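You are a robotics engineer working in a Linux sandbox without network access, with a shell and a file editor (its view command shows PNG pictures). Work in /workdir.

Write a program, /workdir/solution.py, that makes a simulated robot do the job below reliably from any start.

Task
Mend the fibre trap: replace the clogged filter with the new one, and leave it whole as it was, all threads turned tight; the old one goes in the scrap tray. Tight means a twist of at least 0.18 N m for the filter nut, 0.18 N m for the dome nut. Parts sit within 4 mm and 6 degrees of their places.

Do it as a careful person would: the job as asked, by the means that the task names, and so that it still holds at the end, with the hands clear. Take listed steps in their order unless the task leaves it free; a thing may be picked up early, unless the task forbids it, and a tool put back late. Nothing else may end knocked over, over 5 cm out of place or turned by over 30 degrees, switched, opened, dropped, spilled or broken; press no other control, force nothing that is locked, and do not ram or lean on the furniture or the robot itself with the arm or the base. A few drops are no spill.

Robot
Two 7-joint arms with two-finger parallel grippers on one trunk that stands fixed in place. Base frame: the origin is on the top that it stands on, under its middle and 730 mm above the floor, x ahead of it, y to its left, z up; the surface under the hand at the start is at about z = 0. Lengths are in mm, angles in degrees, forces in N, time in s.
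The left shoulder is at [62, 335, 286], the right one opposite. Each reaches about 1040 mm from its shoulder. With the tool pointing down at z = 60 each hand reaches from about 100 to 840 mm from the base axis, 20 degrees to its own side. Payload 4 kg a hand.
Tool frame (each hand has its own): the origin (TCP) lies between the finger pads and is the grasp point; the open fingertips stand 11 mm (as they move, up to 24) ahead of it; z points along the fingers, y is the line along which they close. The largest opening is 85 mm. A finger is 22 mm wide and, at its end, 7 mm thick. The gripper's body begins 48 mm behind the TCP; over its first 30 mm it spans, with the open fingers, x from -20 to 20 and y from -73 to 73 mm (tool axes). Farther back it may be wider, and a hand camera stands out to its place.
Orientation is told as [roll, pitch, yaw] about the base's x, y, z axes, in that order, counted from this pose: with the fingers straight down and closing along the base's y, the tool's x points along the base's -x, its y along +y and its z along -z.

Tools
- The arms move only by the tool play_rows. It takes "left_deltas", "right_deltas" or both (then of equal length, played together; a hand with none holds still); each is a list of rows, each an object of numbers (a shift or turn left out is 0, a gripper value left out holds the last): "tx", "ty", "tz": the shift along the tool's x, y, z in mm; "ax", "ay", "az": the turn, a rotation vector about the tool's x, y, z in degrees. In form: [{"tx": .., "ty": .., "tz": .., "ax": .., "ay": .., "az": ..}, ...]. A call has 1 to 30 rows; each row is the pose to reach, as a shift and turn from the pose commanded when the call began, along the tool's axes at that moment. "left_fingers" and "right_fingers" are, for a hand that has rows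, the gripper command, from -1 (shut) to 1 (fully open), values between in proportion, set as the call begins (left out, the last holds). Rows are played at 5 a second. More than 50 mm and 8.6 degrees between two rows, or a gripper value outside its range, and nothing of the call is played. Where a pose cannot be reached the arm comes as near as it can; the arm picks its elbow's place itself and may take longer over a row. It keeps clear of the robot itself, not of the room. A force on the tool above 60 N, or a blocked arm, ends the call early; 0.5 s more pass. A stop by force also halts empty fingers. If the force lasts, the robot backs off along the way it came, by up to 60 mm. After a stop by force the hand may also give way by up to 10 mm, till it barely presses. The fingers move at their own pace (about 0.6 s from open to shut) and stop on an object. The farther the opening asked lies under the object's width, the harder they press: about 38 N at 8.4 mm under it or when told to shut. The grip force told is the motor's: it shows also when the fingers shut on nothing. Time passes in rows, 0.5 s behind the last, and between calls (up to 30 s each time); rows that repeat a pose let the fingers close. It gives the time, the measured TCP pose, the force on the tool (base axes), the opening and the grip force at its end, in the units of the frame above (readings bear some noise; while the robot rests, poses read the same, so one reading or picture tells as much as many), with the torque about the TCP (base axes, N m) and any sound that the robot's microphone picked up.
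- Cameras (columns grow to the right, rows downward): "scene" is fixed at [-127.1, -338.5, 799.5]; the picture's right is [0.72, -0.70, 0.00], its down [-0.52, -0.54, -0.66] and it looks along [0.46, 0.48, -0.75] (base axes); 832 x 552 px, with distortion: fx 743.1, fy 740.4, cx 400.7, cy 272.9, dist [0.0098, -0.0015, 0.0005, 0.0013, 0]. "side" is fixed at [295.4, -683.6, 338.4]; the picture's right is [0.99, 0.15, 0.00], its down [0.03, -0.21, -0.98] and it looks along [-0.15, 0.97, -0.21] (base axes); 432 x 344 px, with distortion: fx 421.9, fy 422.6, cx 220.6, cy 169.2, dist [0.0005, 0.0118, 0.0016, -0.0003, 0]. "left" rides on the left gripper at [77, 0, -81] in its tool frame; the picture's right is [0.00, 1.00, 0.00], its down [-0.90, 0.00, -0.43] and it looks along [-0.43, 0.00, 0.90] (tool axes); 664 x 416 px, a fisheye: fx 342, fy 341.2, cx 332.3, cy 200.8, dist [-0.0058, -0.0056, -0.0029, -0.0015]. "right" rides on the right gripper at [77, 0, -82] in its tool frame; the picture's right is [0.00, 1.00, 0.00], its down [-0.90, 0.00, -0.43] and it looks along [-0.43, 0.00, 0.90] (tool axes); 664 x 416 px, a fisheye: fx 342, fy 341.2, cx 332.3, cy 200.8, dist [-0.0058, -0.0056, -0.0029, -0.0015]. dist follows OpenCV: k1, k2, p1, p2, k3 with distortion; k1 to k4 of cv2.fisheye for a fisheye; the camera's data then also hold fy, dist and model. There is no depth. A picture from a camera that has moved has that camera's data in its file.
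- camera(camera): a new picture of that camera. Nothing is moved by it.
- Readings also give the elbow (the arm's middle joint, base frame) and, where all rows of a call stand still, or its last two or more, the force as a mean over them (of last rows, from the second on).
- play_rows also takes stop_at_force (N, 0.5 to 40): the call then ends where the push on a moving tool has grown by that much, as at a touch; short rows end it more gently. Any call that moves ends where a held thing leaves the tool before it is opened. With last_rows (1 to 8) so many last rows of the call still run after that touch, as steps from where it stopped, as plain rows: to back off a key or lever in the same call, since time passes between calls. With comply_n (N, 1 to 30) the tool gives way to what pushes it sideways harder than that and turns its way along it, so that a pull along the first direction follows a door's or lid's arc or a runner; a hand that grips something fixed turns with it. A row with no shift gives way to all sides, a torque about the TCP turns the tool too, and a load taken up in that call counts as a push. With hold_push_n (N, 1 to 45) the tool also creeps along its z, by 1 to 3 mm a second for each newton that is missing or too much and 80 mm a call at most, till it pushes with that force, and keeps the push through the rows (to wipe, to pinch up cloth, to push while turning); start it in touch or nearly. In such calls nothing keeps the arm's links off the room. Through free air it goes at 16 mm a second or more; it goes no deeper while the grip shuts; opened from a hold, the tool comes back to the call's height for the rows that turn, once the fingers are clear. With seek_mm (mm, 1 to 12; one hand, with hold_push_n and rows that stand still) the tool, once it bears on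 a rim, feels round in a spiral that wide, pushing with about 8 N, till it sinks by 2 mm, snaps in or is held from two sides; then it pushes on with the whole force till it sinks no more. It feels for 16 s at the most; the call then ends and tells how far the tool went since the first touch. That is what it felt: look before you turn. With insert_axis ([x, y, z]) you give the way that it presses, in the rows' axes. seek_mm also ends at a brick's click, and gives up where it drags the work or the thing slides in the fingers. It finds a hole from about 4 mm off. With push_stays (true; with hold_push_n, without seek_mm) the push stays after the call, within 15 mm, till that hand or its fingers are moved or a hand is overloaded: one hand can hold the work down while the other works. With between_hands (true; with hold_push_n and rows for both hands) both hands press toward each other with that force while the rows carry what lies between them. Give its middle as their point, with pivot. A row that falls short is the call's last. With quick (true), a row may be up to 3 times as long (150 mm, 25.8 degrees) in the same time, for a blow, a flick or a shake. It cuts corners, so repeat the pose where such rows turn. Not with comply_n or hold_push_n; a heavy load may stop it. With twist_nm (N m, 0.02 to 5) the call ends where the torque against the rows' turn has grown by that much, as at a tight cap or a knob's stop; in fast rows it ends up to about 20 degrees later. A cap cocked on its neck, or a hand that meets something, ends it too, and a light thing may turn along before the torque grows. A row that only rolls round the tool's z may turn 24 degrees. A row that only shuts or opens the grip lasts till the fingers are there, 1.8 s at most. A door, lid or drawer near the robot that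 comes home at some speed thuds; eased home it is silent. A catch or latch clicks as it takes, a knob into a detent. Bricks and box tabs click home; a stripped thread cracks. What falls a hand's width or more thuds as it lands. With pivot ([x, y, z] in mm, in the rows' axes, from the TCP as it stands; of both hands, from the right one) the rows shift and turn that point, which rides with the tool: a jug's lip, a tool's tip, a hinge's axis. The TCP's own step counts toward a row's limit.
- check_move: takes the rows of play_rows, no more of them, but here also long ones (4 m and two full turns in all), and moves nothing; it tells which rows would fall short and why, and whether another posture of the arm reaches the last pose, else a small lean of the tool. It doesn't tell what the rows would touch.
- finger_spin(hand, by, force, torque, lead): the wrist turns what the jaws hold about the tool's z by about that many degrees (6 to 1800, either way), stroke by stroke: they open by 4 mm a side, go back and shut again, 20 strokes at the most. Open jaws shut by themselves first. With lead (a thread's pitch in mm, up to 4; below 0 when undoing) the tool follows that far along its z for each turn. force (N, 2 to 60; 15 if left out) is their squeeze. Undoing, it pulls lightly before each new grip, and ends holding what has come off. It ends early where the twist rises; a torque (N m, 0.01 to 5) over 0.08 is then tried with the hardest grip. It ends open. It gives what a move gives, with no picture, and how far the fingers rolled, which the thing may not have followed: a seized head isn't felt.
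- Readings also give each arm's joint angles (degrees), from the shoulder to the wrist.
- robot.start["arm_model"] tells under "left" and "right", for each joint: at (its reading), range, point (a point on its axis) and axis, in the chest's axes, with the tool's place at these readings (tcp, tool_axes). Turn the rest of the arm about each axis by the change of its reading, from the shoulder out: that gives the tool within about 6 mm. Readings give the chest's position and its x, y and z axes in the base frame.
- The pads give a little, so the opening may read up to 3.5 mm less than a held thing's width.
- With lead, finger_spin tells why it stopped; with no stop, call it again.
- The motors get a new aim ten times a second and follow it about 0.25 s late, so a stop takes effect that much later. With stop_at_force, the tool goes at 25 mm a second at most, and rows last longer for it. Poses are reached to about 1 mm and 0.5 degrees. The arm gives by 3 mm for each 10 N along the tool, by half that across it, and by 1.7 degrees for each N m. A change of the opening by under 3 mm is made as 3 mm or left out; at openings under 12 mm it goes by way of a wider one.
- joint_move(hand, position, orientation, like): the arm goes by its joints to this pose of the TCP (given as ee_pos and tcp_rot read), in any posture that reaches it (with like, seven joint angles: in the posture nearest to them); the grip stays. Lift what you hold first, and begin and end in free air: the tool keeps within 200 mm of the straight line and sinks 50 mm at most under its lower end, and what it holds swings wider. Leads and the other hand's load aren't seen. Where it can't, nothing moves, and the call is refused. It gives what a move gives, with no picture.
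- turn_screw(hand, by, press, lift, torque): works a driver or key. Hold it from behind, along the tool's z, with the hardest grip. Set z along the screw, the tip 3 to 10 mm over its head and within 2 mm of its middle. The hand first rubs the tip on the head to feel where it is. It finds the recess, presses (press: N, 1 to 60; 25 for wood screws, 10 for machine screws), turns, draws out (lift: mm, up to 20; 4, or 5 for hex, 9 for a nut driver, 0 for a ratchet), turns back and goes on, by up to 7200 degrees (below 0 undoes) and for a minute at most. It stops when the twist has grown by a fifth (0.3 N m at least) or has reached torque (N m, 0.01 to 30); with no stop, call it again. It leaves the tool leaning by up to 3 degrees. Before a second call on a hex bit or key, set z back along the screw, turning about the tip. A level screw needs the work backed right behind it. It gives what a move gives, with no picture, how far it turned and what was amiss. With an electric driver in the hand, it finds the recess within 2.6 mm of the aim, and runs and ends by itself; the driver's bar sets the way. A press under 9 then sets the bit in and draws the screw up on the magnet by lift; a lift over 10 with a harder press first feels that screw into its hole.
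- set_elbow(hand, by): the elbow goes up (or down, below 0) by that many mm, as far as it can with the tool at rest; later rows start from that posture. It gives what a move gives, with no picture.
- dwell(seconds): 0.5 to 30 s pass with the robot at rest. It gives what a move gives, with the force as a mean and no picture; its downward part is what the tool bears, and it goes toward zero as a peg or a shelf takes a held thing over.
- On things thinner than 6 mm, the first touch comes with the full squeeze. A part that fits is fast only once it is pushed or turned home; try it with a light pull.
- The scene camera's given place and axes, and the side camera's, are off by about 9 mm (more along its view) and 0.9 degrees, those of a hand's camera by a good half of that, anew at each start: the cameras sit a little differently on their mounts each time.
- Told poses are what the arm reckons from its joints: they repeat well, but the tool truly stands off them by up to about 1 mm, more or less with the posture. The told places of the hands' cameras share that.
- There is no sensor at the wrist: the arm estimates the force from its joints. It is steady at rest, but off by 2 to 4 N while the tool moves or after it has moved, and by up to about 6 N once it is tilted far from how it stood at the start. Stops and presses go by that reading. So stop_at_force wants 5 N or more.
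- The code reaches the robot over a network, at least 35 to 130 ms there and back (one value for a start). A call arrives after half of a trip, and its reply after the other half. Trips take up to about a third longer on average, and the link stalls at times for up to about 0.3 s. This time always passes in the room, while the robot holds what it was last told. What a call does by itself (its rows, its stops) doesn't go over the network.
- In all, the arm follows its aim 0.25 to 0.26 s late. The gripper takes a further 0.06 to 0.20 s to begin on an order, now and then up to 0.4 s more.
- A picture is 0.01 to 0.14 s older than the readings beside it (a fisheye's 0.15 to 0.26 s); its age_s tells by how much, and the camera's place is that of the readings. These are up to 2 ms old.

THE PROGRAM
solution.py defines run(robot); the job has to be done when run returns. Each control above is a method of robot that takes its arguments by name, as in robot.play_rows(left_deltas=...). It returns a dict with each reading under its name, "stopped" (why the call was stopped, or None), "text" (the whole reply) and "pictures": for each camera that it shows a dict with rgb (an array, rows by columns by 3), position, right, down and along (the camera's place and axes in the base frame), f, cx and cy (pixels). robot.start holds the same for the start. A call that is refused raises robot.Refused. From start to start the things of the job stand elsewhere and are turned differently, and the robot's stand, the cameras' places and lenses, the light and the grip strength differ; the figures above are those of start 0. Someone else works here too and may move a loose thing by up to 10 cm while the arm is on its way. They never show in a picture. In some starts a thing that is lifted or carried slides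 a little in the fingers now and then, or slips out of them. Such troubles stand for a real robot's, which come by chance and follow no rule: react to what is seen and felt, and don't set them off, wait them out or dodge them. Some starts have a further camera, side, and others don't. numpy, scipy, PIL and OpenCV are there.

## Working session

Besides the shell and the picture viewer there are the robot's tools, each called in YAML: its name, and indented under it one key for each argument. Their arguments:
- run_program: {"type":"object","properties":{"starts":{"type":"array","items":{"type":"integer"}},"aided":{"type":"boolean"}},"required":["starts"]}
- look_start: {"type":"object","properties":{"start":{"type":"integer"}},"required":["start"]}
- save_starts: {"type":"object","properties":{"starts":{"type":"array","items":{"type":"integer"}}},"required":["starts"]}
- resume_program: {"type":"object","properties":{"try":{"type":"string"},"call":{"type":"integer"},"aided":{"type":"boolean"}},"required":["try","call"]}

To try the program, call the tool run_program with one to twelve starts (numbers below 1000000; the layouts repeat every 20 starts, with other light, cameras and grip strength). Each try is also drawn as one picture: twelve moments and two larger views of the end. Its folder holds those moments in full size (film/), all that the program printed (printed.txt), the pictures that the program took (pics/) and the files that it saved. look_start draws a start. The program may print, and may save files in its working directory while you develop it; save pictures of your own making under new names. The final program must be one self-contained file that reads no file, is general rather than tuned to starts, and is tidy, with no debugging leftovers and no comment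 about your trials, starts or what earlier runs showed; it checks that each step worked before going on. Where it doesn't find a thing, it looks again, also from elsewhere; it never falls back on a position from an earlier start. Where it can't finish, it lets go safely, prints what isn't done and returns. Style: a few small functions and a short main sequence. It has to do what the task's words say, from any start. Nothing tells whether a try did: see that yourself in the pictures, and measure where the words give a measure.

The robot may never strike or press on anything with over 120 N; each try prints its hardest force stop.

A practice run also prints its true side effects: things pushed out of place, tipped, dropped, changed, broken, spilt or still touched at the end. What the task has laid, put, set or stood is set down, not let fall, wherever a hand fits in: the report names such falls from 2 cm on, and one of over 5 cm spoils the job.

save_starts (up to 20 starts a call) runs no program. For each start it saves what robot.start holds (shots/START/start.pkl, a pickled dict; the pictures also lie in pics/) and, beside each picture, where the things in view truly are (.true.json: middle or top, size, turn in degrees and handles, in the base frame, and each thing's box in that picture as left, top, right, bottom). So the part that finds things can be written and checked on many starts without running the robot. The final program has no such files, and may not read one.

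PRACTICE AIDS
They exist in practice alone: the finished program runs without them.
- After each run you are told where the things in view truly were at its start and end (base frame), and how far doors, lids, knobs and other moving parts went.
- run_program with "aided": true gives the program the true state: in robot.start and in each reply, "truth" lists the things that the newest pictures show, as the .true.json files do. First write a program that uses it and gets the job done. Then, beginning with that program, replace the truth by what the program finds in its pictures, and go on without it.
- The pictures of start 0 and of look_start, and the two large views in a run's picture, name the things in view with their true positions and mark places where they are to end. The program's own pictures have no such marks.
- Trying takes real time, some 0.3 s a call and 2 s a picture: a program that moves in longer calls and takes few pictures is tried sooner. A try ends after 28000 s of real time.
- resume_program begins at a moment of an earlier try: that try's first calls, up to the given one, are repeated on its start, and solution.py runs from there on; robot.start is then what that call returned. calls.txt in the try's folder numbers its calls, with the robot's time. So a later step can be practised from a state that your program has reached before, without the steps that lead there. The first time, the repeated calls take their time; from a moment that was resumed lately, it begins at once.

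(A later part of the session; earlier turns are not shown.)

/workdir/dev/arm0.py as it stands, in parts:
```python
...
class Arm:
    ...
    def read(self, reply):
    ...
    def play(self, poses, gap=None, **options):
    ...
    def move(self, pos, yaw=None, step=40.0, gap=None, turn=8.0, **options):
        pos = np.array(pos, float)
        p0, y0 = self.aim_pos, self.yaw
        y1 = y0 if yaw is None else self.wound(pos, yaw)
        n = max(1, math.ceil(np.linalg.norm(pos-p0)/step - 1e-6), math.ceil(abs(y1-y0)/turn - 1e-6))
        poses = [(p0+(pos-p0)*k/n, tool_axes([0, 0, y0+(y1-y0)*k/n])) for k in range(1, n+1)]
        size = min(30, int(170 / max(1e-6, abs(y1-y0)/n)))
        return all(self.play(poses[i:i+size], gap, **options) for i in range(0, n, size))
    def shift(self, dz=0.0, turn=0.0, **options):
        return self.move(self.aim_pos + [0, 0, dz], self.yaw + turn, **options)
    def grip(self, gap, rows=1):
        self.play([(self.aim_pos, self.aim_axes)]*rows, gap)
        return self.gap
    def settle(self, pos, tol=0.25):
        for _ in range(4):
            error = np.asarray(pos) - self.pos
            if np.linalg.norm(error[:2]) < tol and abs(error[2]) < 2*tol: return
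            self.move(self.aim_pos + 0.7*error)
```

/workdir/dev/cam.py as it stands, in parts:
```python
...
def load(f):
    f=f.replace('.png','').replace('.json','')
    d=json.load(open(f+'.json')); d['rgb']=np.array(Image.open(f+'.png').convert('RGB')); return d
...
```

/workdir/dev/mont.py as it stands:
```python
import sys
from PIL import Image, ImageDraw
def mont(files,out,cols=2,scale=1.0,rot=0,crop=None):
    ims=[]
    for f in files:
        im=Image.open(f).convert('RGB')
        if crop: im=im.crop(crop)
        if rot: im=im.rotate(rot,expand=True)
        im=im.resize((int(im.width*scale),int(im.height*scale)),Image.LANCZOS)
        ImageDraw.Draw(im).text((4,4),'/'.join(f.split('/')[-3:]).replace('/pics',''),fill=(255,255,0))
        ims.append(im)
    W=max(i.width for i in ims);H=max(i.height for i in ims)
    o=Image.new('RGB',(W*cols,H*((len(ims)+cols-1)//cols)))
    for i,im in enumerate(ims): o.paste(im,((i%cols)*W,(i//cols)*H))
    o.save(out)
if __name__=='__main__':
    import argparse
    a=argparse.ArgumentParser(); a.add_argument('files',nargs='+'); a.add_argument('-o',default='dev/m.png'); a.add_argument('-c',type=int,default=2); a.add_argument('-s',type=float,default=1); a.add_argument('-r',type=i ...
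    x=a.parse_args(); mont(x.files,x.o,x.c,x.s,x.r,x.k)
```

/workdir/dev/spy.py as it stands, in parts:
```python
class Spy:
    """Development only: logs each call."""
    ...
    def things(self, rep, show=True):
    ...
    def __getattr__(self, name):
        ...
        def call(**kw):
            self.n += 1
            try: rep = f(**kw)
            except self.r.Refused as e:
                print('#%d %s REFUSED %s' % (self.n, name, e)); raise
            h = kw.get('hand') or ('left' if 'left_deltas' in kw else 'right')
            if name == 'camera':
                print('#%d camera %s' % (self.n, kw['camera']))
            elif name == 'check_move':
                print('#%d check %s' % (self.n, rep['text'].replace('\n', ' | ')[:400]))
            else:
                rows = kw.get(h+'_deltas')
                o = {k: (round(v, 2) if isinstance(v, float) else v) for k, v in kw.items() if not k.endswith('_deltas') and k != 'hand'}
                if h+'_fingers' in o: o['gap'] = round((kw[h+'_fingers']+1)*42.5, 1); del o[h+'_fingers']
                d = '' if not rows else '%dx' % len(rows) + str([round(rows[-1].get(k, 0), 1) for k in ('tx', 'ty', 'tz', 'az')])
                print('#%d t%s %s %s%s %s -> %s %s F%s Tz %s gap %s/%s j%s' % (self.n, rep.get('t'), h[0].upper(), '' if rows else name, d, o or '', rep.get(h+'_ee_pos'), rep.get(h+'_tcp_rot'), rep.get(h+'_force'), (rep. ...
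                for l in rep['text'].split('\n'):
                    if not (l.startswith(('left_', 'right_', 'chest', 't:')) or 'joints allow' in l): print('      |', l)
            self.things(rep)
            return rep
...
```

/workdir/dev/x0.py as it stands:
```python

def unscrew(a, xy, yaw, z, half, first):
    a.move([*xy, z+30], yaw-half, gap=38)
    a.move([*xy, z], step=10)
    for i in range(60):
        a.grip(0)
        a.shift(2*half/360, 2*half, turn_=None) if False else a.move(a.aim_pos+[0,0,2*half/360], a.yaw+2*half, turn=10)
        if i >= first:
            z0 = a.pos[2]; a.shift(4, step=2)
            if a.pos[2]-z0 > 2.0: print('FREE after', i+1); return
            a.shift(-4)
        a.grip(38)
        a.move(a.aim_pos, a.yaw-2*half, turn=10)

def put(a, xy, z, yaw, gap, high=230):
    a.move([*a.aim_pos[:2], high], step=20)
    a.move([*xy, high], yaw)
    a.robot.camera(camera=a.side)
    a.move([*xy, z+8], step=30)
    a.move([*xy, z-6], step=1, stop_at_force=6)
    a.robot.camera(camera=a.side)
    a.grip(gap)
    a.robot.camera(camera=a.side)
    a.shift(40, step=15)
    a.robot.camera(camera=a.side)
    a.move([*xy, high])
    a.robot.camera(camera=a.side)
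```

View /workdir/dev/m1.png

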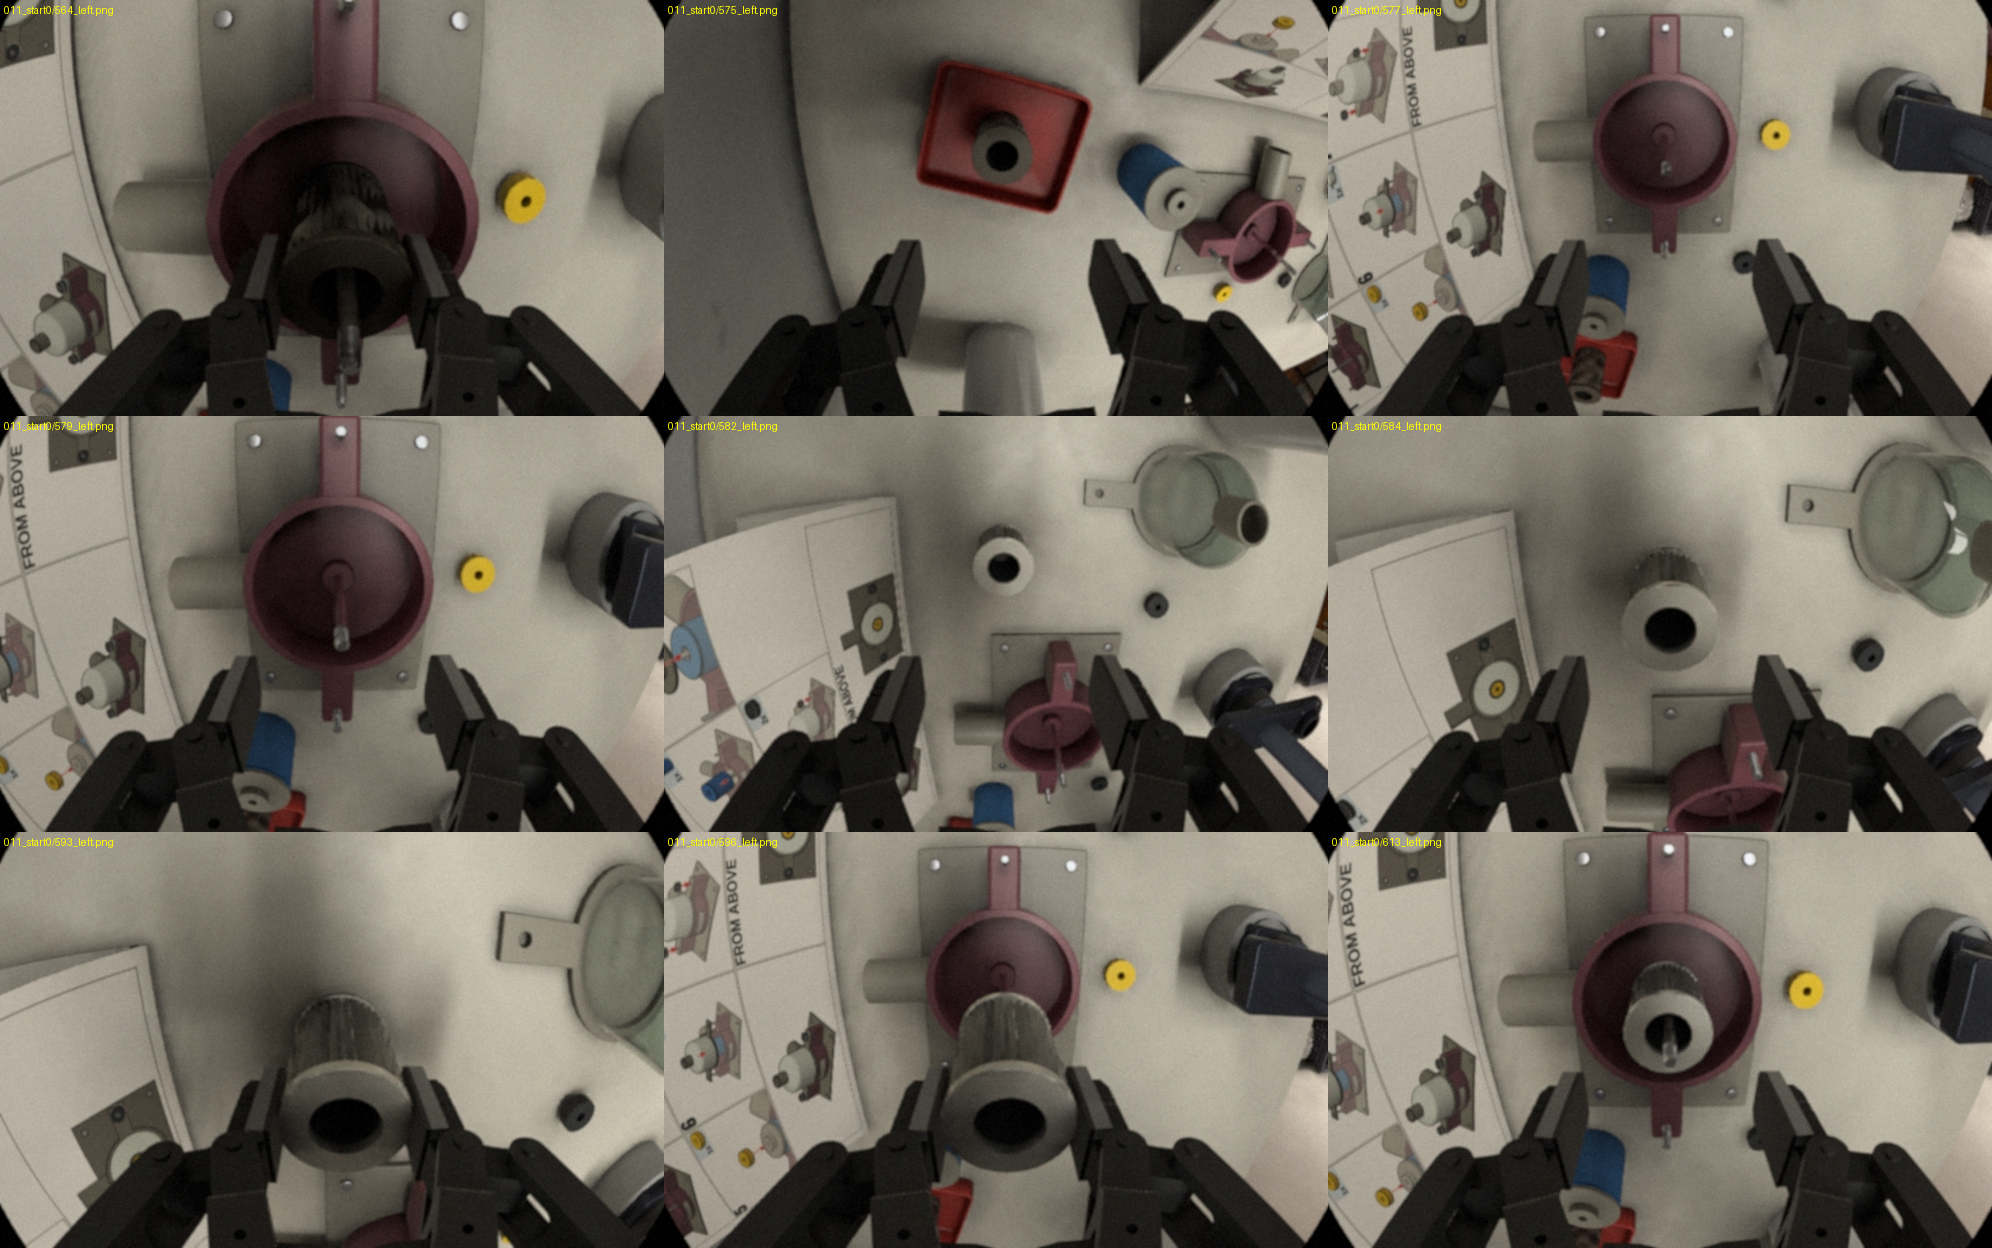

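```bash
cd /workdir; cat > dev/x5.py <<'EOF'

def tol(a, C, z0, z1, offs, f=8, step=2):
    for o in offs:
        p = np.array(C)+o
        a.robot.quiet = True
        a.move([*p, z0], step=15); a.settle([*p, z0])
        a.robot.quiet = False
        print('OFFSET', o)
        a.move([*p, z1], step=step, stop_at_force=f)
        a.robot.quiet = True
        a.move([*a.aim_pos[:2], z0], step=10)
    a.robot.quiet = False

def run(robot):
    r0 = robot.dwell(seconds=0.5)
    robot = Spy(robot)
    L, R = Arm(robot, 'left', r0), Arm(robot, 'right', r0)
    cam = lambda c='left': robot.camera(camera=c)
    C = (236, 30); S = (302.3, 191); P = (240, -135)
    robot.quiet = True
    L.move([*C, 200]); L.move([*S, 200], 90, gap=44); cam(); L.move([*S, 130]); cam(); L.move([*S, 98], step=10); L.settle([*S, 98]); cam()
    robot.quiet = False
    L.grip(0); cam(); L.shift(20, step=5); cam()
    robot.quiet = True
    L.move([*S, 200]); L.move([*P, 200]); L.move([*P, 40], step=30)
    robot.quiet = False
    L.shift(-16, step=1, stop_at_force=6); cam()
    robot.quiet = True
    L.grip(44); L.move([*P, 70]); cam(); L.move([*P, 200]); cam()
    L.move([*S, 200], gap=76); cam(); L.move([*S, 120]); cam(); L.move([*S, 68], step=15); L.settle([*S, 68]); cam()
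    robot.quiet = False
    L.grip(52, 3); cam(); L.grip(0); cam(); L.move([*S, 200]); L.move([*C, 200]); cam()
    tol(L, C, 160, 78, [(0, 0), (1.5, 0), (3, 0), (0, -3), (0, 0)])
    L.move([*C, 78], step=3, stop_at_force=8); cam()
    robot.quiet = True
    L.grip(76); L.move([*C, 200]); cam()
    L.move([*P, 200], gap=44); L.move([*P, 29], step=30); L.settle([*P, 29]); cam()
    robot.quiet = False
    L.grip(0); cam(); L.move([*P, 200]); L.move([*C, 200]); cam()
    tol(L, C, 146, 110, [(0, 0), (0.8, 0), (1.6, 0), (2.4, 0), (0, -1.6), (0, 1.6)], step=1.5)
    L.move([C[0]+2.5, C[1]+1.5, 143])
    L.play([(L.aim_pos, L.aim_axes)]*2, hold_push_n=8, seek_mm=5); cam()
EOF
python - <<'EOF'
s=open('/workdir/dev/spy.py').read()
s=s.replace("            h = kw.get('hand')","            if self.quiet and not rep.get('stopped'):\n                self.things(rep, False); return rep\n            h = kw.get('hand')")
open('/workdir/dev/spy.py','w').write(s)
EOF
cat dev/arm0.py dev/spy.py dev/x0.py dev/x5.py > solution.py
```

```text
(no output)
```

resume_program:
  try: "011_start0"
  call: 556
  aided: true

```text
start 0: the program ran to its end; ended at 907 s after 129 calls; force stops 0; side effects: ft disc is still touched; picture: runs/012_start0/film.png
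truly, at the start (base frame, mm): new filter middle [295.0, -162.0, 34.0], turned 53.0 degrees; foam sleeve middle [237.0, 30.0, 51.0], turned -90.0 degrees; filter lid middle [237.0, 30.0, 92.0], turned -90.0 degrees; trap dome middle [237.0, 30.0, 106.0], turned -90.0 degrees; filter nut middle [237.0, 30.0, 105.0], turned -90.0 degrees; dome nut middle [237.0, 118.0, 63.0], turned -90.0 degrees; dome nut middle [237.0, -58.0, 63.0], turned -90.0 degrees; scrap tray top [336.0, 334.0, 4.0], turned -105.0 degrees; fibre trap leaflet middle [483.0, -1.0, 133.0], turned -90.0 degrees; scrap tray middle [336.0, 334.0, 15.0], turned -105.0 degrees; clamp bar middle [247.0, -327.0, 21.0], turned 0.0 degrees
truly, at the end (base frame, mm): new filter middle [237.0, 31.0, 48.0], turned 54.0 degrees; foam sleeve middle [237.0, 29.0, 51.0], turned -107.0 degrees; filter lid middle [236.0, 31.0, 104.0], turned -90.0 degrees; trap dome middle [59.0, -189.0, 56.0], turned -1.0 degrees; filter nut middle [136.0, 29.0, 7.0], turned 126.0 degrees; dome nut middle [150.0, 170.0, 7.0], turned -67.0 degrees; dome nut middle [138.0, -109.0, 7.0], turned -67.0 degrees; clogged filter middle [336.0, 335.0, 38.0], turned 0.0 degrees; scrap tray top [336.0, 334.0, 4.0], turned -105.0 degrees; fibre trap leaflet middle [483.0, -1.0, 133.0], turned -90.0 degrees; scrap tray middle [336.0, 334.0, 15.0], turned -105.0 degrees; clamp bar middle [247.0, -327.0, 21.0], turned 0.0 degrees; strip cover middle [362.0, -635.0, 56.0], turned -90.0 degrees; insulating bar middle [247.0, -462.0, 25.0], turned 0.0 degrees; heating strip middle [247.0, -420.0, 19.0], turned 0.0 degrees; clamp bar middle [247.0, -375.0, 21.0], turned 0.0 degrees
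top_at_force': 8} -> [237.7, 30.3, 139.8] [0.0, 0.0, 90.3] F[-2.2, -0.6, -2.1] Tz 0.04 gap 24.0/37.6 j[10, 119, 35]
      | stopped in row 8 (left hand): the force on the tool changed by as much as was asked; the commanded pose now lies on the row's line, as far along as the tool got
      truth filter lid [239.0, 29.0, 118.0] yaw -91.0 tilt 0 [111.0, 124.0] [58.0, 58.0, 13.0]
OFFSET (2.4, 0)
#110 t882.8 L 24x[0.0, 0.0, 36.0, -0.0] {'stop_at_force': 8} -> [238.3, 29.6, 139.8] [0.0, 0.0, 90.3] F[-1.5, -0.5, -2.3] Tz -0.08 gap 24.0/37.8 j[9, 119, 35]
      | stopped in row 8 (left hand): the force on the tool changed by as much as was asked; the commanded pose now lies on the row's line, as far along as the tool got
      truth filter lid [240.0, 29.0, 118.0] yaw -91.0 tilt 1 [111.0, 124.0] [58.0, 58.0, 13.0]
OFFSET (0, -1.6)
#117 t889.4 L 25x[0.0, -0.1, 36.3, 0.0] {'stop_at_force': 8} -> [236.4, 28.4, 139.7] [0.0, 0.0, 90.3] F[0.4, 0.5, -1.8] Tz -0.24 gap 24.0/37.5 j[9, 119, 35]
      | stopped in row 8 (left hand): the force on the tool changed by as much as was asked; the commanded pose now lies on the row's line, as far along as the tool got
      truth filter lid [238.0, 27.0, 117.0] yaw -91.0 tilt 1 [111.0, 124.0] [58.0, 58.0, 13.0]
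OFFSET (0, 1.6)
#124 t899.5 L 24x[-0.0, 0.1, 35.9, 0.0] {'stop_at_force': 8} -> [235.5, 31.6, 113.5] [0.0, 0.0, 90.3] F[-2.2, -1.7, -0.8] Tz 0.16 gap 24.0/37.5 j[8, 121, 35]
      | stopped in row 24 (left hand): the force on the tool changed by as much as was asked; the commanded pose now lies on the row's line, as far along as the tool got
      truth foam sleeve [237.0, 29.0, 50.0] yaw -107.0 tilt 0 [16.0, 85.0] [57.0, 57.0, 69.0]
      truth filter lid [237.0, 30.0, 91.0] yaw -91.0 tilt 0 [85.0, 98.0] [58.0, 58.0, 13.0]
#126 t901.6 L 1x[0.2, -2.7, 3.4, -0.0]  -> [238.1, 31.7, 143.0] [0.0, 0.0, 90.3] F[0.8, -0.4, -1.3] Tz -0.11 gap 24.0/37.9 j[8, 119, 35]
      truth filter lid [239.0, 31.0, 121.0] yaw -91.0 tilt 0 [114.0, 127.0] [58.0, 58.0, 13.0]
#127 t906.7 L 2x[0.0, 0.0, 0.0, 0.0] {'hold_push_n': 8, 'seek_mm': 5} -> [234.8, 32.2, 125.5] [-0.1, 0.3, 90.3] F[-2.7, 0.1, -0.3] Tz -0.05 gap 24.0/37.5 j[7, 121, 35]
      | the left tool went since the first touch: [-3.2, 0.6, -14.0]
      | stopped in row 2 (left hand): it sank and bears again, or is held from two sides; the commanded pose is now the measured one
      truth filter lid [236.0, 31.0, 104.0] yaw -90.0 tilt 1 [96.0, 111.0] [58.0, 58.0, 13.0]
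#128 camera left
```

```bash
cd /workdir; grep -v "camera" runs/012_start0/printed.txt | grep -v "stopped in row" | grep -v -E "leaflet|tray|cover" | cut -c1-150 | sed 's/ j\[.*//; s/ \[5[78].0, 5[78].0, [0-9]*.0\]//' | head -56;  ls runs/012_start0/pics | grep png | tr '\n' ' '
```

```text
#11 t780.7 L 1x[0.0, 0.0, 0.0, 0.0] {'gap': 0.0} -> [302.3, 190.8, 98.0] [0.0, 0.3, 90.1] F[-0.6, -1.4, -1.9] Tz -0.2 gap 24.0/37.9
      truth foam sleeve [303.0, 192.0, 34.0] yaw -98.0 tilt 0 [0.0, 69.0]
      truth filter lid [303.0, 191.0, 75.0] yaw -91.0 tilt 0 [69.0, 82.0]
#13 t782.1 L 4x[0.0, 0.0, -20.0, 0.0]  -> [302.1, 191.4, 118.4] [0.0, 0.2, 90.1] F[-0.1, -0.4, -3.3] Tz -0.11 gap 24.0/37.9
      truth filter lid [303.0, 192.0, 96.0] yaw -91.0 tilt 0 [89.0, 102.0]
#18 t792.8 L 16x[-0.0, 0.0, 16.0, 0.0] {'stop_at_force': 6} -> [240.2, -136.1, 28.9] [-0.1, 0.0, 90.1] F[-3.1, -0.6, -0.7] Tz -0.09 gap 24.0/37.5
      truth filter lid [242.0, -136.0, 7.0] yaw -91.0 tilt 0 [0.0, 13.0]
#35 t807.0 L 3x[0.0, 0.0, 0.0, 0.0] {'gap': 52.0} -> [303.1, 191.6, 68.5] [0.0, 0.1, 90.1] F[-2.4, -0.1, -0.2] Tz -0.05 gap 52.5/0.8
      truth foam sleeve [304.0, 192.0, 35.0] yaw -98.0 tilt 0 [0.0, 69.0]
#37 t808.3 L 1x[0.0, 0.0, 0.0, 0.0] {'gap': 0.0} -> [302.7, 191.7, 69.6] [0.1, 0.0, 90.3] F[-3.0, -0.7, 4.1] Tz -0.15 gap 33.6/27.3
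      truth foam sleeve [304.0, 193.0, 35.0] yaw -104.0 tilt 0 [0.0, 69.0]
#39 t809.7 L 4x[0.3, 0.3, -132.2, 0.0]  -> [302.2, 191.0, 200.1] [0.1, -0.1, 90.3] F[-0.4, -1.1, -2.8] Tz -0.03 gap 32.0/34.3
      truth foam sleeve [303.0, 192.0, 165.0] yaw -104.0 tilt 0 [130.0, 200.0]
#40 t812.0 L 5x[160.8, 66.8, 0.0, 0.0]  -> [235.9, 31.2, 200.1] [0.0, -0.1, 90.3] F[-0.7, -1.9, -0.2] Tz -0.03 gap 32.0/34.7
      truth foam sleeve [237.0, 32.0, 165.0] yaw -104.0 tilt 0 [130.0, 200.0]
OFFSET (0, 0)
#47 t820.5 L 30x[0.0, 0.2, 58.6, 0.0] {'stop_at_force': 8} -> [236.3, 29.8, 151.7] [0.0, -0.1, 90.3] F[-1.3, -1.4, 2.6] Tz -0.14 gap 32.0/35.0
      truth foam sleeve [238.0, 31.0, 117.0] yaw -104.0 tilt 0 [82.0, 151.0]
OFFSET (1.5, 0)
#53 t826.4 L 30x[-0.2, 0.4, 58.6, 0.0] {'stop_at_force': 8} -> [237.9, 30.1, 151.6] [0.0, -0.2, 90.3] F[0.0, 0.0, 0.2] Tz -0.13 gap 32.0/34.9
      truth foam sleeve [239.0, 30.0, 117.0] yaw -104.0 tilt 0 [82.0, 151.0]
OFFSET (3, 0)
#56 t829.9 L 30x[0.0, 0.0, 60.0, 0.0] {'stop_at_force': 8} -> [239.0, 30.5, 152.0] [0.0, 0.5, 90.3] F[-0.5, -1.0, -1.5] Tz -0.09 gap 32.0/35.0
      truth new filter [237.0, 31.0, 48.0] yaw 54.0 tilt 0 [14.0, 82.0] [44.0, 44.0, 68.0]
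      truth foam sleeve [240.0, 31.0, 117.0] yaw -104.0 tilt 0 [82.0, 151.0]
OFFSET (0, -3)
#62 t835.7 L 30x[0.4, 0.0, 58.6, 0.0] {'stop_at_force': 8} -> [235.6, 26.4, 151.6] [0.0, 0.0, 90.3] F[-1.8, -0.4, -1.4] Tz -0.2 gap 32.0/35.1
      truth foam sleeve [237.0, 27.0, 117.0] yaw -104.0 tilt 0 [82.0, 151.0]
OFFSET (0, 0)
#69 t842.3 L 30x[-0.2, -0.6, 58.6, 0.0] {'stop_at_force': 8} -> [235.9, 30.0, 151.4] [0.0, -0.1, 90.3] F[-0.2, 0.3, -1.1] Tz -0.04 gap 32.0/34.5
      truth foam sleeve [237.0, 31.0, 117.0] yaw -104.0 tilt 0 [82.0, 151.0]
#71 t844.7 L 28x[0.0, -0.1, 82.0, 0.0] {'stop_at_force': 8} -> [235.5, 30.8, 151.6] [0.0, -0.1, 90.3] F[0.9, -2.1, -1.6] Tz -0.08 gap 32.0/34.3
#83 t855.6 L 1x[0.0, 0.0, 0.0, 0.0] {'gap': 0.0} -> [240.0, -134.7, 28.5] [0.0, 0.0, 90.3] F[-1.8, -0.9, -2.4] Tz -0.02 gap 24.0/37.7
#85 t857.3 L 5x[-0.0, 0.0, -171.6, 0.0]  -> [239.6, -134.6, 200.9] [0.0, 0.0, 90.3] F[-1.2, -1.7, -3.2] Tz -0.17 gap 24.0/38.2
      truth filter lid [241.0, -136.0, 179.0] yaw -91.0 tilt 0 [172.0, 185.0]
#86 t859.0 L 5x[-164.8, 2.9, 0.5, -0.0]  -> [236.7, 30.1, 200.0] [0.0, 0.0, 90.3] F[-2.2, -0.8, -1.5] Tz -0.2 gap 24.0/37.9
      truth filter lid [238.0, 29.0, 177.0] yaw -91.0 tilt 0 [171.0, 184.0]
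OFFSET (0, 0)
#93 t865.7 L 24x[-0.3, -0.2, 35.9, 0.0] {'stop_at_force': 8} -> [235.7, 30.2, 139.1] [0.0, 0.0, 90.3] F[0.0, -1.2, -3.7] Tz -0.05 gap 24.0/37.7
      truth filter lid [237.0, 29.0, 117.0] yaw -91.0 tilt 0 [110.0, 123.0]
OFFSET (0.8, 0)
#100 t872.4 L 24x[1.0, 0.1, 35.9, 0.0] {'stop_at_force': 8} -> [236.1, 30.5, 138.9] [0.0, 0.0, 90.3] F[-1.5, -1.0, -2.7] Tz 0.05 gap 24.0/37.7
      truth filter lid [238.0, 29.0, 117.0] yaw -91.0 tilt 0 [110.0, 123.0]
OFFSET (1.6, 0)
#107 t879.2 L 24x[0.7, -0.6, 35.9, 0.0] {'stop_at_force': 8} -> [237.7, 30.3, 139.8] [0.0, 0.0, 90.3] F[-2.2, -0.6, -2.1] Tz 0.04 gap 24.0/37.6
      truth filter lid [239.0, 29.0, 118.0] yaw -91.0 tilt 0 [111.0, 124.0]
OFFSET (2.4, 0)
#110 t882.8 L 24x[0.0, 0.0, 36.0, -0.0] {'stop_at_force': 8} -> [238.3, 29.6, 139.8] [0.0, 0.0, 90.3] F[-1.5, -0.5, -2.3] Tz -0.08 gap 24.0/37.8
      truth filter lid [240.0, 29.0, 118.0] yaw -91.0 tilt 1 [111.0, 124.0]
OFFSET (0, -1.6)
#117 t889.4 L 25x[0.0, -0.1, 36.3, 0.0] {'stop_at_force': 8} -> [236.4, 28.4, 139.7] [0.0, 0.0, 90.3] F[0.4, 0.5, -1.8] Tz -0.24 gap 24.0/37.5
      truth filter lid [238.0, 27.0, 117.0] yaw -91.0 tilt 1 [111.0, 124.0]
OFFSET (0, 1.6)
#124 t899.5 L 24x[-0.0, 0.1, 35.9, 0.0] {'stop_at_force': 8} -> [235.5, 31.6, 113.5] [0.0, 0.0, 90.3] F[-2.2, -1.7, -0.8] Tz 0.16 gap 24.0/37.5
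      truth foam sleeve [237.0, 29.0, 50.0] yaw -107.0 tilt 0 [16.0, 85.0]
      truth filter lid [237.0, 30.0, 91.0] yaw -91.0 tilt 0 [85.0, 98.0]
615_left.png 619_left.png 621_left.png 627_left.png 629_left.png 631_left.png 636_left.png 639_left.png 641_left.png 643_left.png 645_left.png 651_left.png 653_left.png 655_left.png 658_left.png 690_left.png 693_left.png 700_left.png 702_left.png 705_left.png 747_left.png 
```

```bash
cd /workdir; P=runs/012_start0/pics; python dev/mont.py $P/615_left.png $P/627_left.png $P/639_left.png $P/641_left.png $P/645_left.png $P/653_left.png $P/655_left.png $P/693_left.png $P/705_left.png -c 3 -o dev/m1.png; for i in 615 636 639 641 643 658 693 700; do python - <<EOF
import json,os
f='runs/012_start0/pics/${i}_left.true.json'
print($i, [ (t['centre'],t['yaw']) for t in (json.load(open(f)) if os.path.exists(f) else []) if t['name']=='trap dome'])
EOF
done; ls $P | head -5
```

```text
615 []
636 []
639 []
641 []
643 []
658 []
693 []
700 []
615_left.json
615_left.png
619_left.json
619_left.png
621_left.json
```

View /workdir/dev/m1.png

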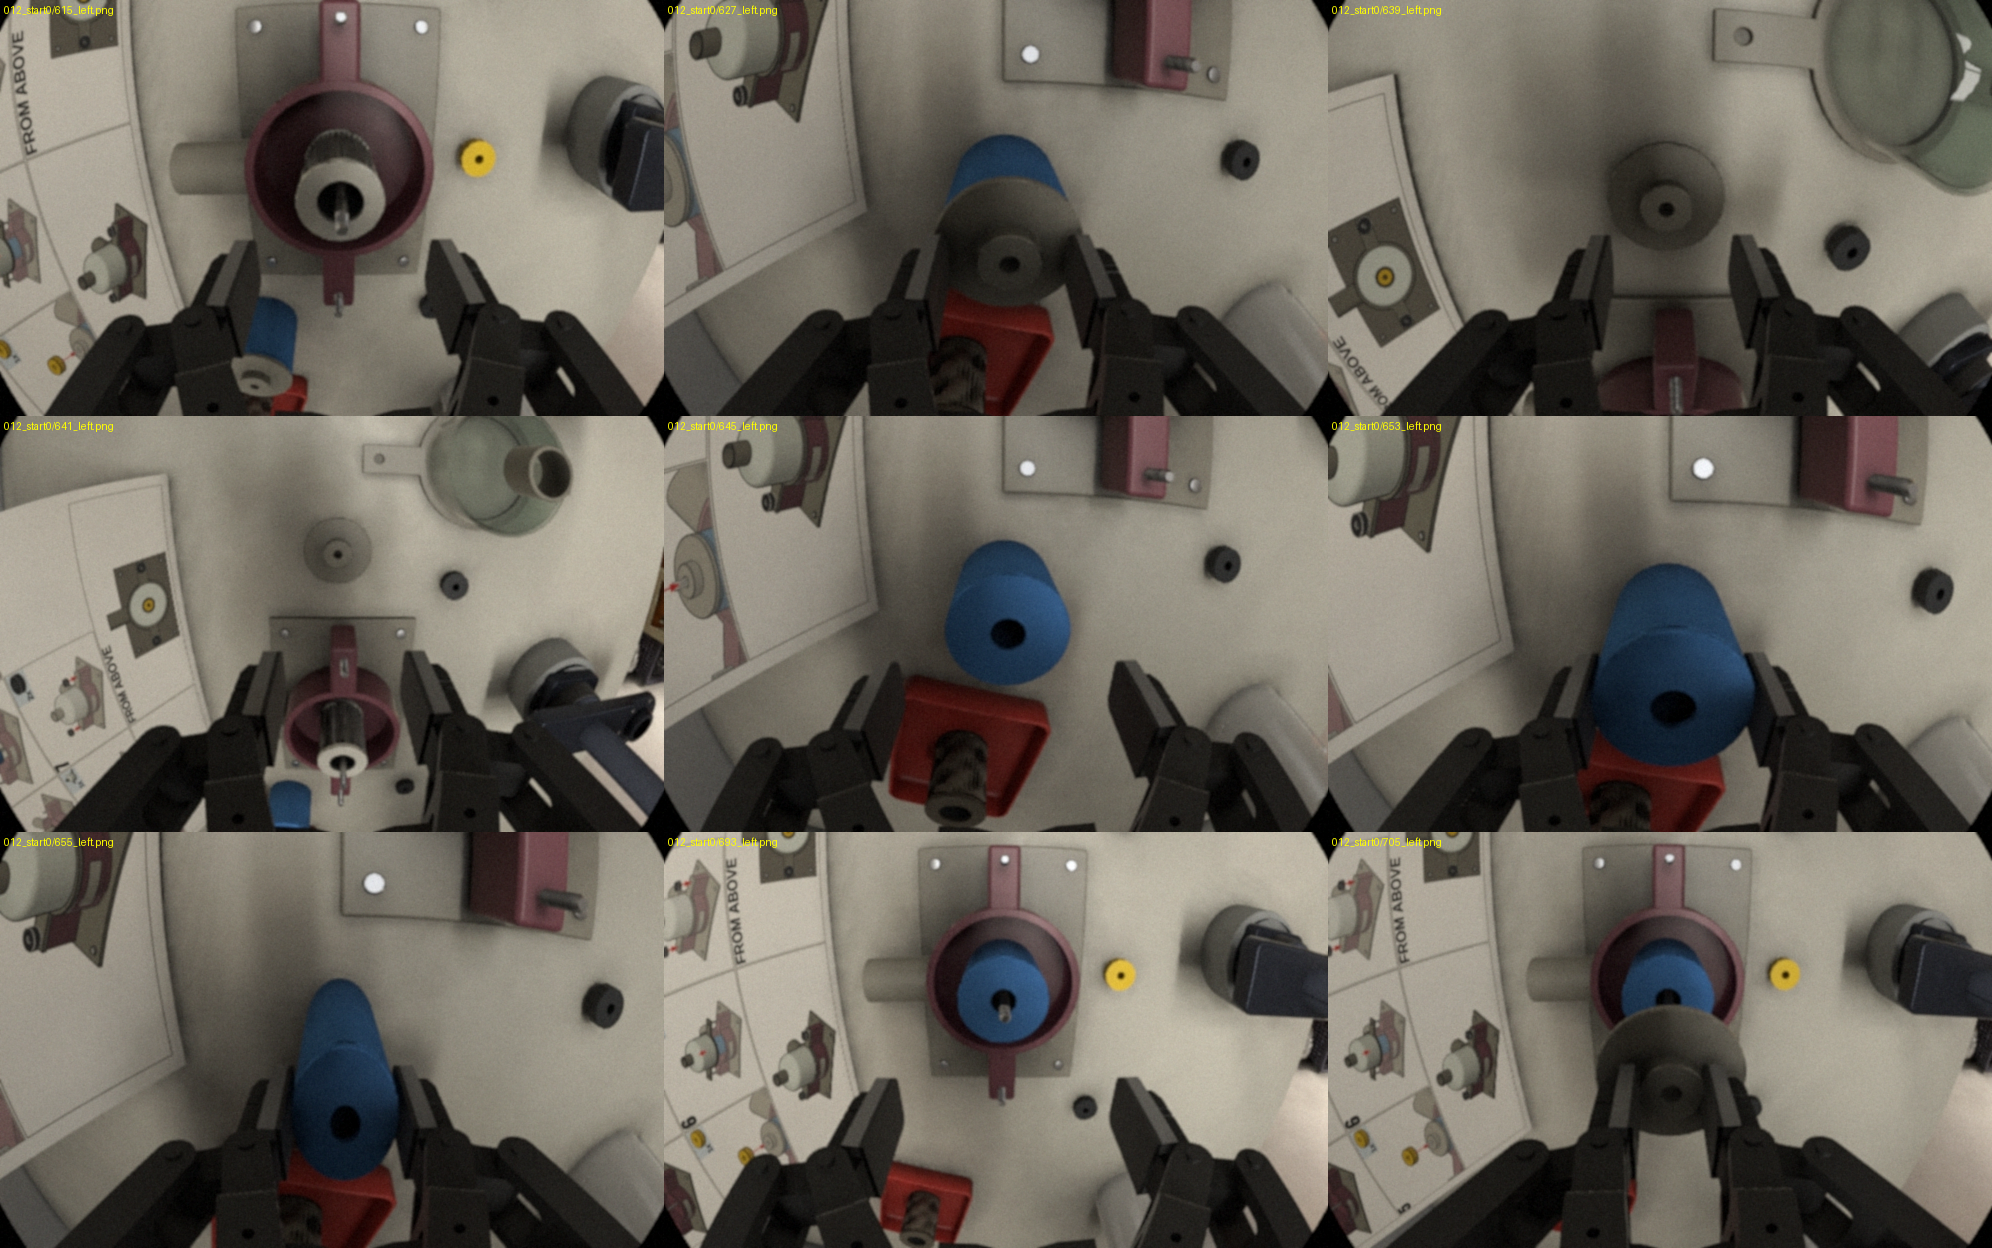

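```bash
cd /workdir; P=runs/012_start0/pics; python dev/mont.py $P/641_left.png $P/700_left.png $P/702_left.png $P/747_left.png -c 4 -s 0.7 -o dev/m1.png; grep -n "dome" runs/012_start0/printed.txt | cut -c1-120; ls runs/012_start0/film
```

```text
00_701s.png
01_701s.png
02_739s.png
03_739s.png
04_778s.png
05_778s.png
06_821s.png
07_821s.png
08_866s.png
09_866s.png
10_907s.png
11_907s.png
```

View /workdir/dev/m1.png

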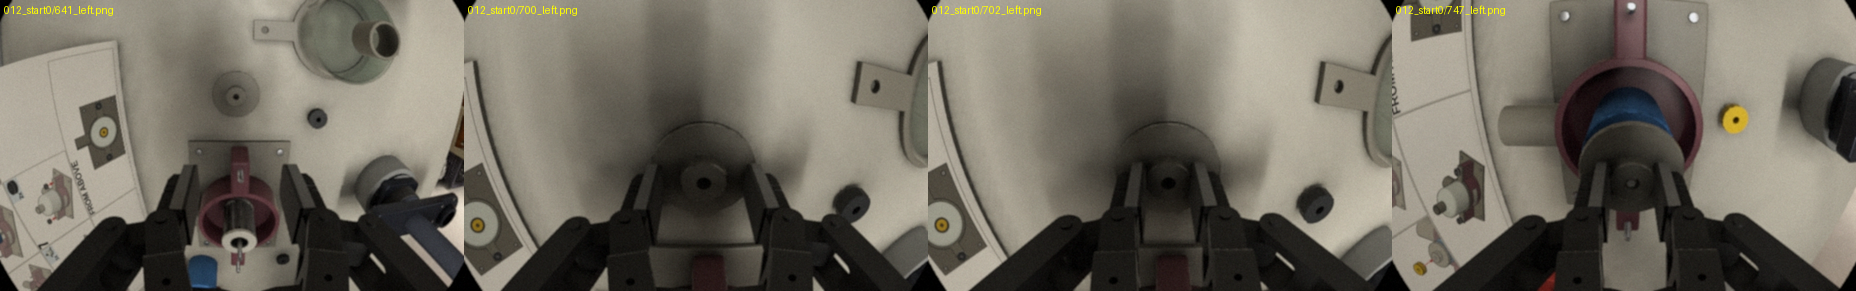

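View /workdir/runs/012_start0/film.png

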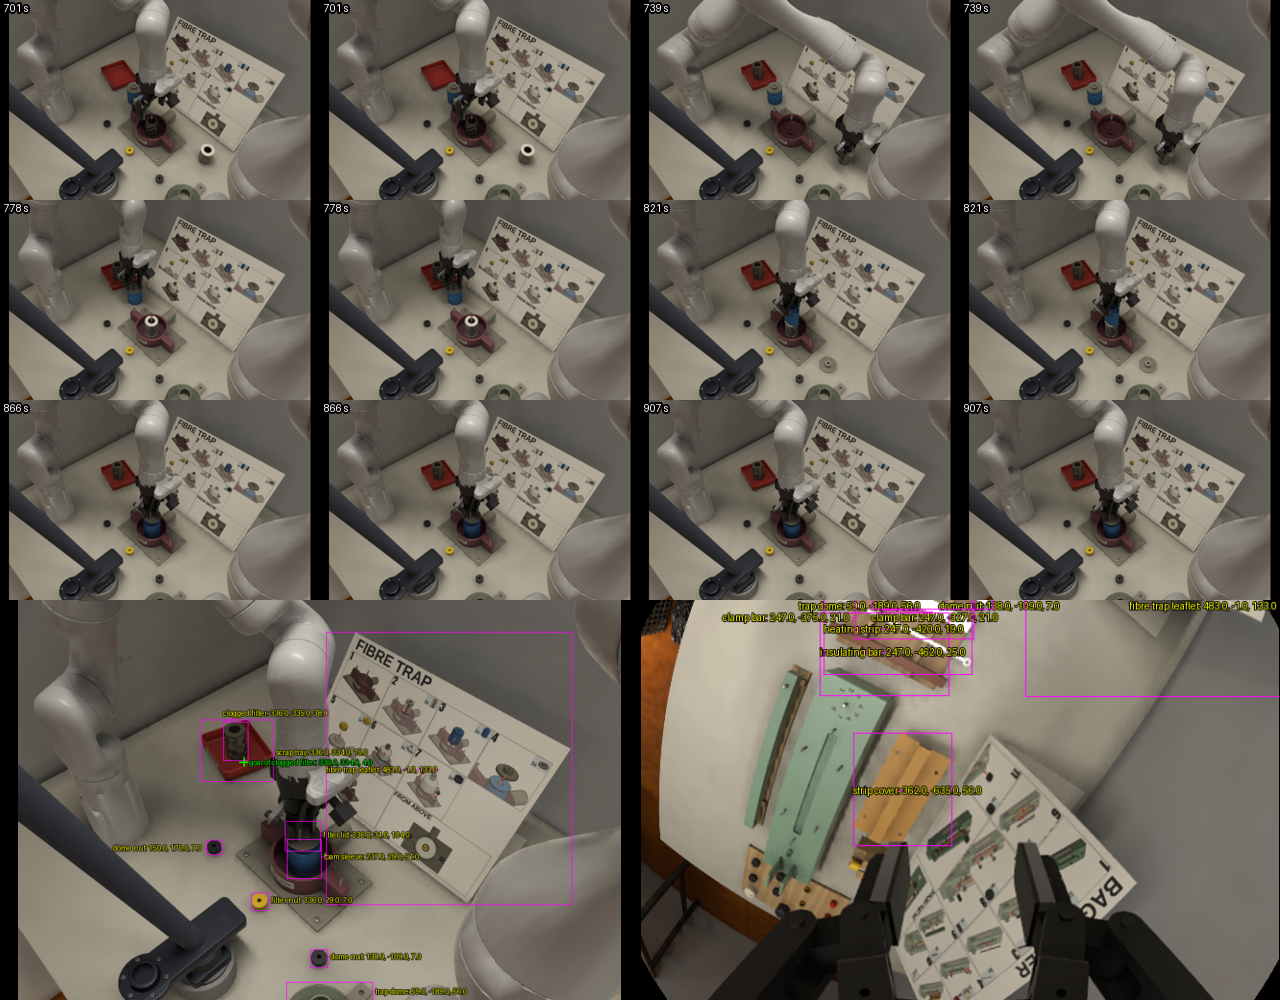

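```bash
cd /workdir; tail -1 runs/012_start0/calls.txt; python - <<'EOF'
s=open('/workdir/dev/x5.py').read()
s=s[:s.index('def run')]
s+='''
def run(robot):
    r0 = robot.dwell(seconds=0.5)
    robot = Spy(robot)
    L, R = Arm(robot, 'left', r0), Arm(robot, 'right', r0)
    cam = lambda c='left': robot.camera(camera=c)
    def Q(v): robot.quiet = v
    C = (236, 30); P = (240, -135)
    Q(1); L.move([235.5, 31.4, 126]); L.move([235.5, 31.4, 200], step=10); L.move([*P, 200]); L.move([*P, 40], step=30)
    L.shift(-16, step=1, stop_at_force=6); L.grip(44); L.move([*P, 200]); L.move([*C, 200], gap=74); L.move([*C, 84], step=20); L.settle([*C, 84]); cam(); Q(0)
    L.grip(54.5, 3); cam(); L.move([*C, 200], step=10); cam()
    tol(L, C, 160, 78, [(0, 0), (1.5, 0), (3, 0), (0, -2), (0, 2), (0, 0)], step=3)
    L.move([*C, 78], step=3, stop_at_force=8); cam()
    Q(1); L.grip(76); L.move([*C, 200]); cam()
    L.move([*P, 200], gap=44); L.move([*P, 29], step=30); L.settle([*P, 29]); Q(0)
    L.grip(0); L.move([*P, 200]); L.move([235.5, 31.3, 143]); L.settle([235.5, 31.3, 143]); cam()
    L.move([235.5, 31.3, 108], step=1.5, stop_at_force=8)
'''
open('/workdir/dev/x6.py','w').write(s.replace("L.move([*P, 200]); L.move([235.5, 31.3, 143])","L.move([*P, 200]); L.move([*C, 200]); L.move([235.5, 31.3, 143])"))
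EOF
cat dev/arm0.py dev/spy.py dev/x0.py dev/x6.py > solution.py
```

```text
685 906.8 s camera
```

resume_program:
  try: "012_start0"
  call: 685
  aided: true

```text
start 0: the program ran to its end; ended at 1030 s after 76 calls; force stops 0; side effects: ft disc is still touched; picture: runs/013_start0/film.png
truly, at the start (base frame, mm): new filter middle [295.0, -162.0, 34.0], turned 53.0 degrees; foam sleeve middle [237.0, 30.0, 51.0], turned -90.0 degrees; filter lid middle [237.0, 30.0, 92.0], turned -90.0 degrees; trap dome middle [237.0, 30.0, 106.0], turned -90.0 degrees; filter nut middle [237.0, 30.0, 105.0], turned -90.0 degrees; dome nut middle [237.0, 118.0, 63.0], turned -90.0 degrees; dome nut middle [237.0, -58.0, 63.0], turned -90.0 degrees; scrap tray top [336.0, 334.0, 4.0], turned -105.0 degrees; fibre trap leaflet middle [483.0, -1.0, 133.0], turned -90.0 degrees; scrap tray middle [336.0, 334.0, 15.0], turned -105.0 degrees; clamp bar middle [247.0, -327.0, 21.0], turned 0.0 degrees
truly, at the end (base frame, mm): new filter middle [238.0, 31.0, 48.0], turned 55.0 degrees; foam sleeve middle [238.0, 30.0, 50.0], turned -105.0 degrees; filter lid middle [237.0, 30.0, 91.0], turned -91.0 degrees; trap dome middle [59.0, -189.0, 56.0], turned -1.0 degrees; filter nut middle [136.0, 29.0, 7.0], turned 126.0 degrees; dome nut middle [150.0, 170.0, 7.0], turned -67.0 degrees; dome nut middle [138.0, -109.0, 7.0], turned -67.0 degrees; clogged filter middle [336.0, 335.0, 38.0], turned 0.0 degrees; scrap tray top [336.0, 334.0, 4.0], turned -105.0 degrees; fibre trap leaflet middle [483.0, -1.0, 133.0], turned -90.0 degrees; scrap tray middle [336.0, 334.0, 15.0], turned -105.0 degrees; clamp bar middle [247.0, -327.0, 21.0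], turned 0.0 degrees; strip cover middle [362.0, -635.0, 56.0], turned -90.0 degrees; insulating bar middle [247.0, -462.0, 25.0], turned 0.0 degrees; heating strip middle [247.0, -420.0, 19.0], turned 0.0 degrees; clamp bar middle [247.0, -375.0, 21.0], turned 0.0 degrees
 [0.1, 0.0, 90.3] F[-1.4, -1.0, -2.1] Tz -0.19 gap 55.0/0.8 j[5, 123, 35]
      truth new filter [237.0, 31.0, 48.0] yaw 56.0 tilt 0 [14.0, 82.0] [44.0, 44.0, 68.0]
      truth foam sleeve [238.0, 32.0, 51.0] yaw -105.0 tilt 0 [16.0, 85.0] [57.0, 57.0, 69.0]
OFFSET (0, 0)
#56 t1001.1 L 28x[0.1, -0.6, 82.1, 0.0] {'stop_at_force': 8} -> [236.4, 30.6, 77.8] [0.1, 0.0, 90.3] F[-0.9, 0.3, -0.8] Tz -0.12 gap 55.0/0.3 j[5, 123, 35]
      truth new filter [238.0, 31.0, 48.0] yaw 55.0 tilt 0 [14.0, 82.0] [44.0, 44.0, 68.0]
      truth foam sleeve [238.0, 30.0, 51.0] yaw -105.0 tilt 0 [16.0, 85.0] [57.0, 57.0, 69.0]
#58 t1009.6 L 28x[0.2, 0.4, 82.3, 0.0] {'stop_at_force': 8} -> [235.8, 30.7, 77.5] [0.1, 0.0, 90.3] F[-2.2, -0.9, -1.0] Tz 0.0 gap 55.0/0.3 j[6, 123, 36]
      truth foam sleeve [237.0, 30.0, 51.0] yaw -105.0 tilt 0 [16.0, 85.0] [57.0, 57.0, 69.0]
#59 camera left
#69 t1019.9 L 1x[0.0, 0.0, 0.0, 0.0] {'gap': 0.0} -> [240.2, -135.2, 29.6] [0.1, 0.2, 90.3] F[0.1, -1.2, -1.1] Tz -0.09 gap 24.0/38.0 j[4, 95, 25]
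#70 t1021.6 L 5x[-0.0, -0.2, -170.7, 0.0]  -> [239.9, -134.7, 200.6] [0.1, 0.2, 90.3] F[-2.1, -1.8, -2.8] Tz -0.12 gap 24.0/37.4 j[6, 85, 24]
      truth filter lid [242.0, -136.0, 178.0] yaw -90.0 tilt 0 [171.0, 184.0] [58.0, 58.0, 13.0]
#71 t1023.2 L 5x[-164.8, 3.0, 0.2, -0.0]  -> [236.3, 30.0, 199.8] [0.1, 0.3, 90.4] F[-2.5, -2.5, -1.8] Tz -0.17 gap 24.0/37.8 j[5, 113, 32]
      truth filter lid [237.0, 29.0, 177.0] yaw -90.0 tilt 0 [170.0, 183.0] [58.0, 58.0, 13.0]
#72 t1024.3 L 2x[-1.4, 0.6, 56.9, -0.0]  -> [235.2, 31.2, 143.0] [-0.1, 0.0, 90.3] F[-2.5, -1.8, -1.6] Tz -0.07 gap 24.0/37.7 j[7, 119, 33]
      truth filter lid [237.0, 30.0, 120.0] yaw -90.0 tilt 0 [113.0, 127.0] [58.0, 58.0, 13.0]
#73 t1025.1 L 1x[-0.1, -0.2, 0.0, 0.0]  -> [235.5, 31.3, 142.9] [-0.2, -0.2, 90.3] F[-2.9, -1.5, -2.1] Tz -0.07 gap 24.0/37.8 j[7, 119, 33]
      truth filter lid [237.0, 30.0, 120.0] yaw -90.0 tilt 1 [113.0, 127.0] [58.0, 58.0, 13.0]
#74 camera left
#75 t1030.3 L 24x[0.0, 0.0, 35.0, 0.0] {'stop_at_force': 8} -> [235.9, 31.1, 114.4] [-0.2, -0.2, 90.3] F[-3.9, -2.5, -0.1] Tz -0.1 gap 24.0/37.9 j[7, 121, 34]
      | stopped in row 23 (left hand): the force on the tool changed by as much as was asked; the commanded pose now lies on the row's line, as far along as the tool got
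      truth foam sleeve [238.0, 30.0, 50.0] yaw -105.0 tilt 0 [16.0, 85.0] [57.0, 57.0, 69.0]
      truth filter lid [237.0, 30.0, 91.0] yaw -91.0 tilt 0 [85.0, 98.0] [58.0, 58.0, 13.0]
```

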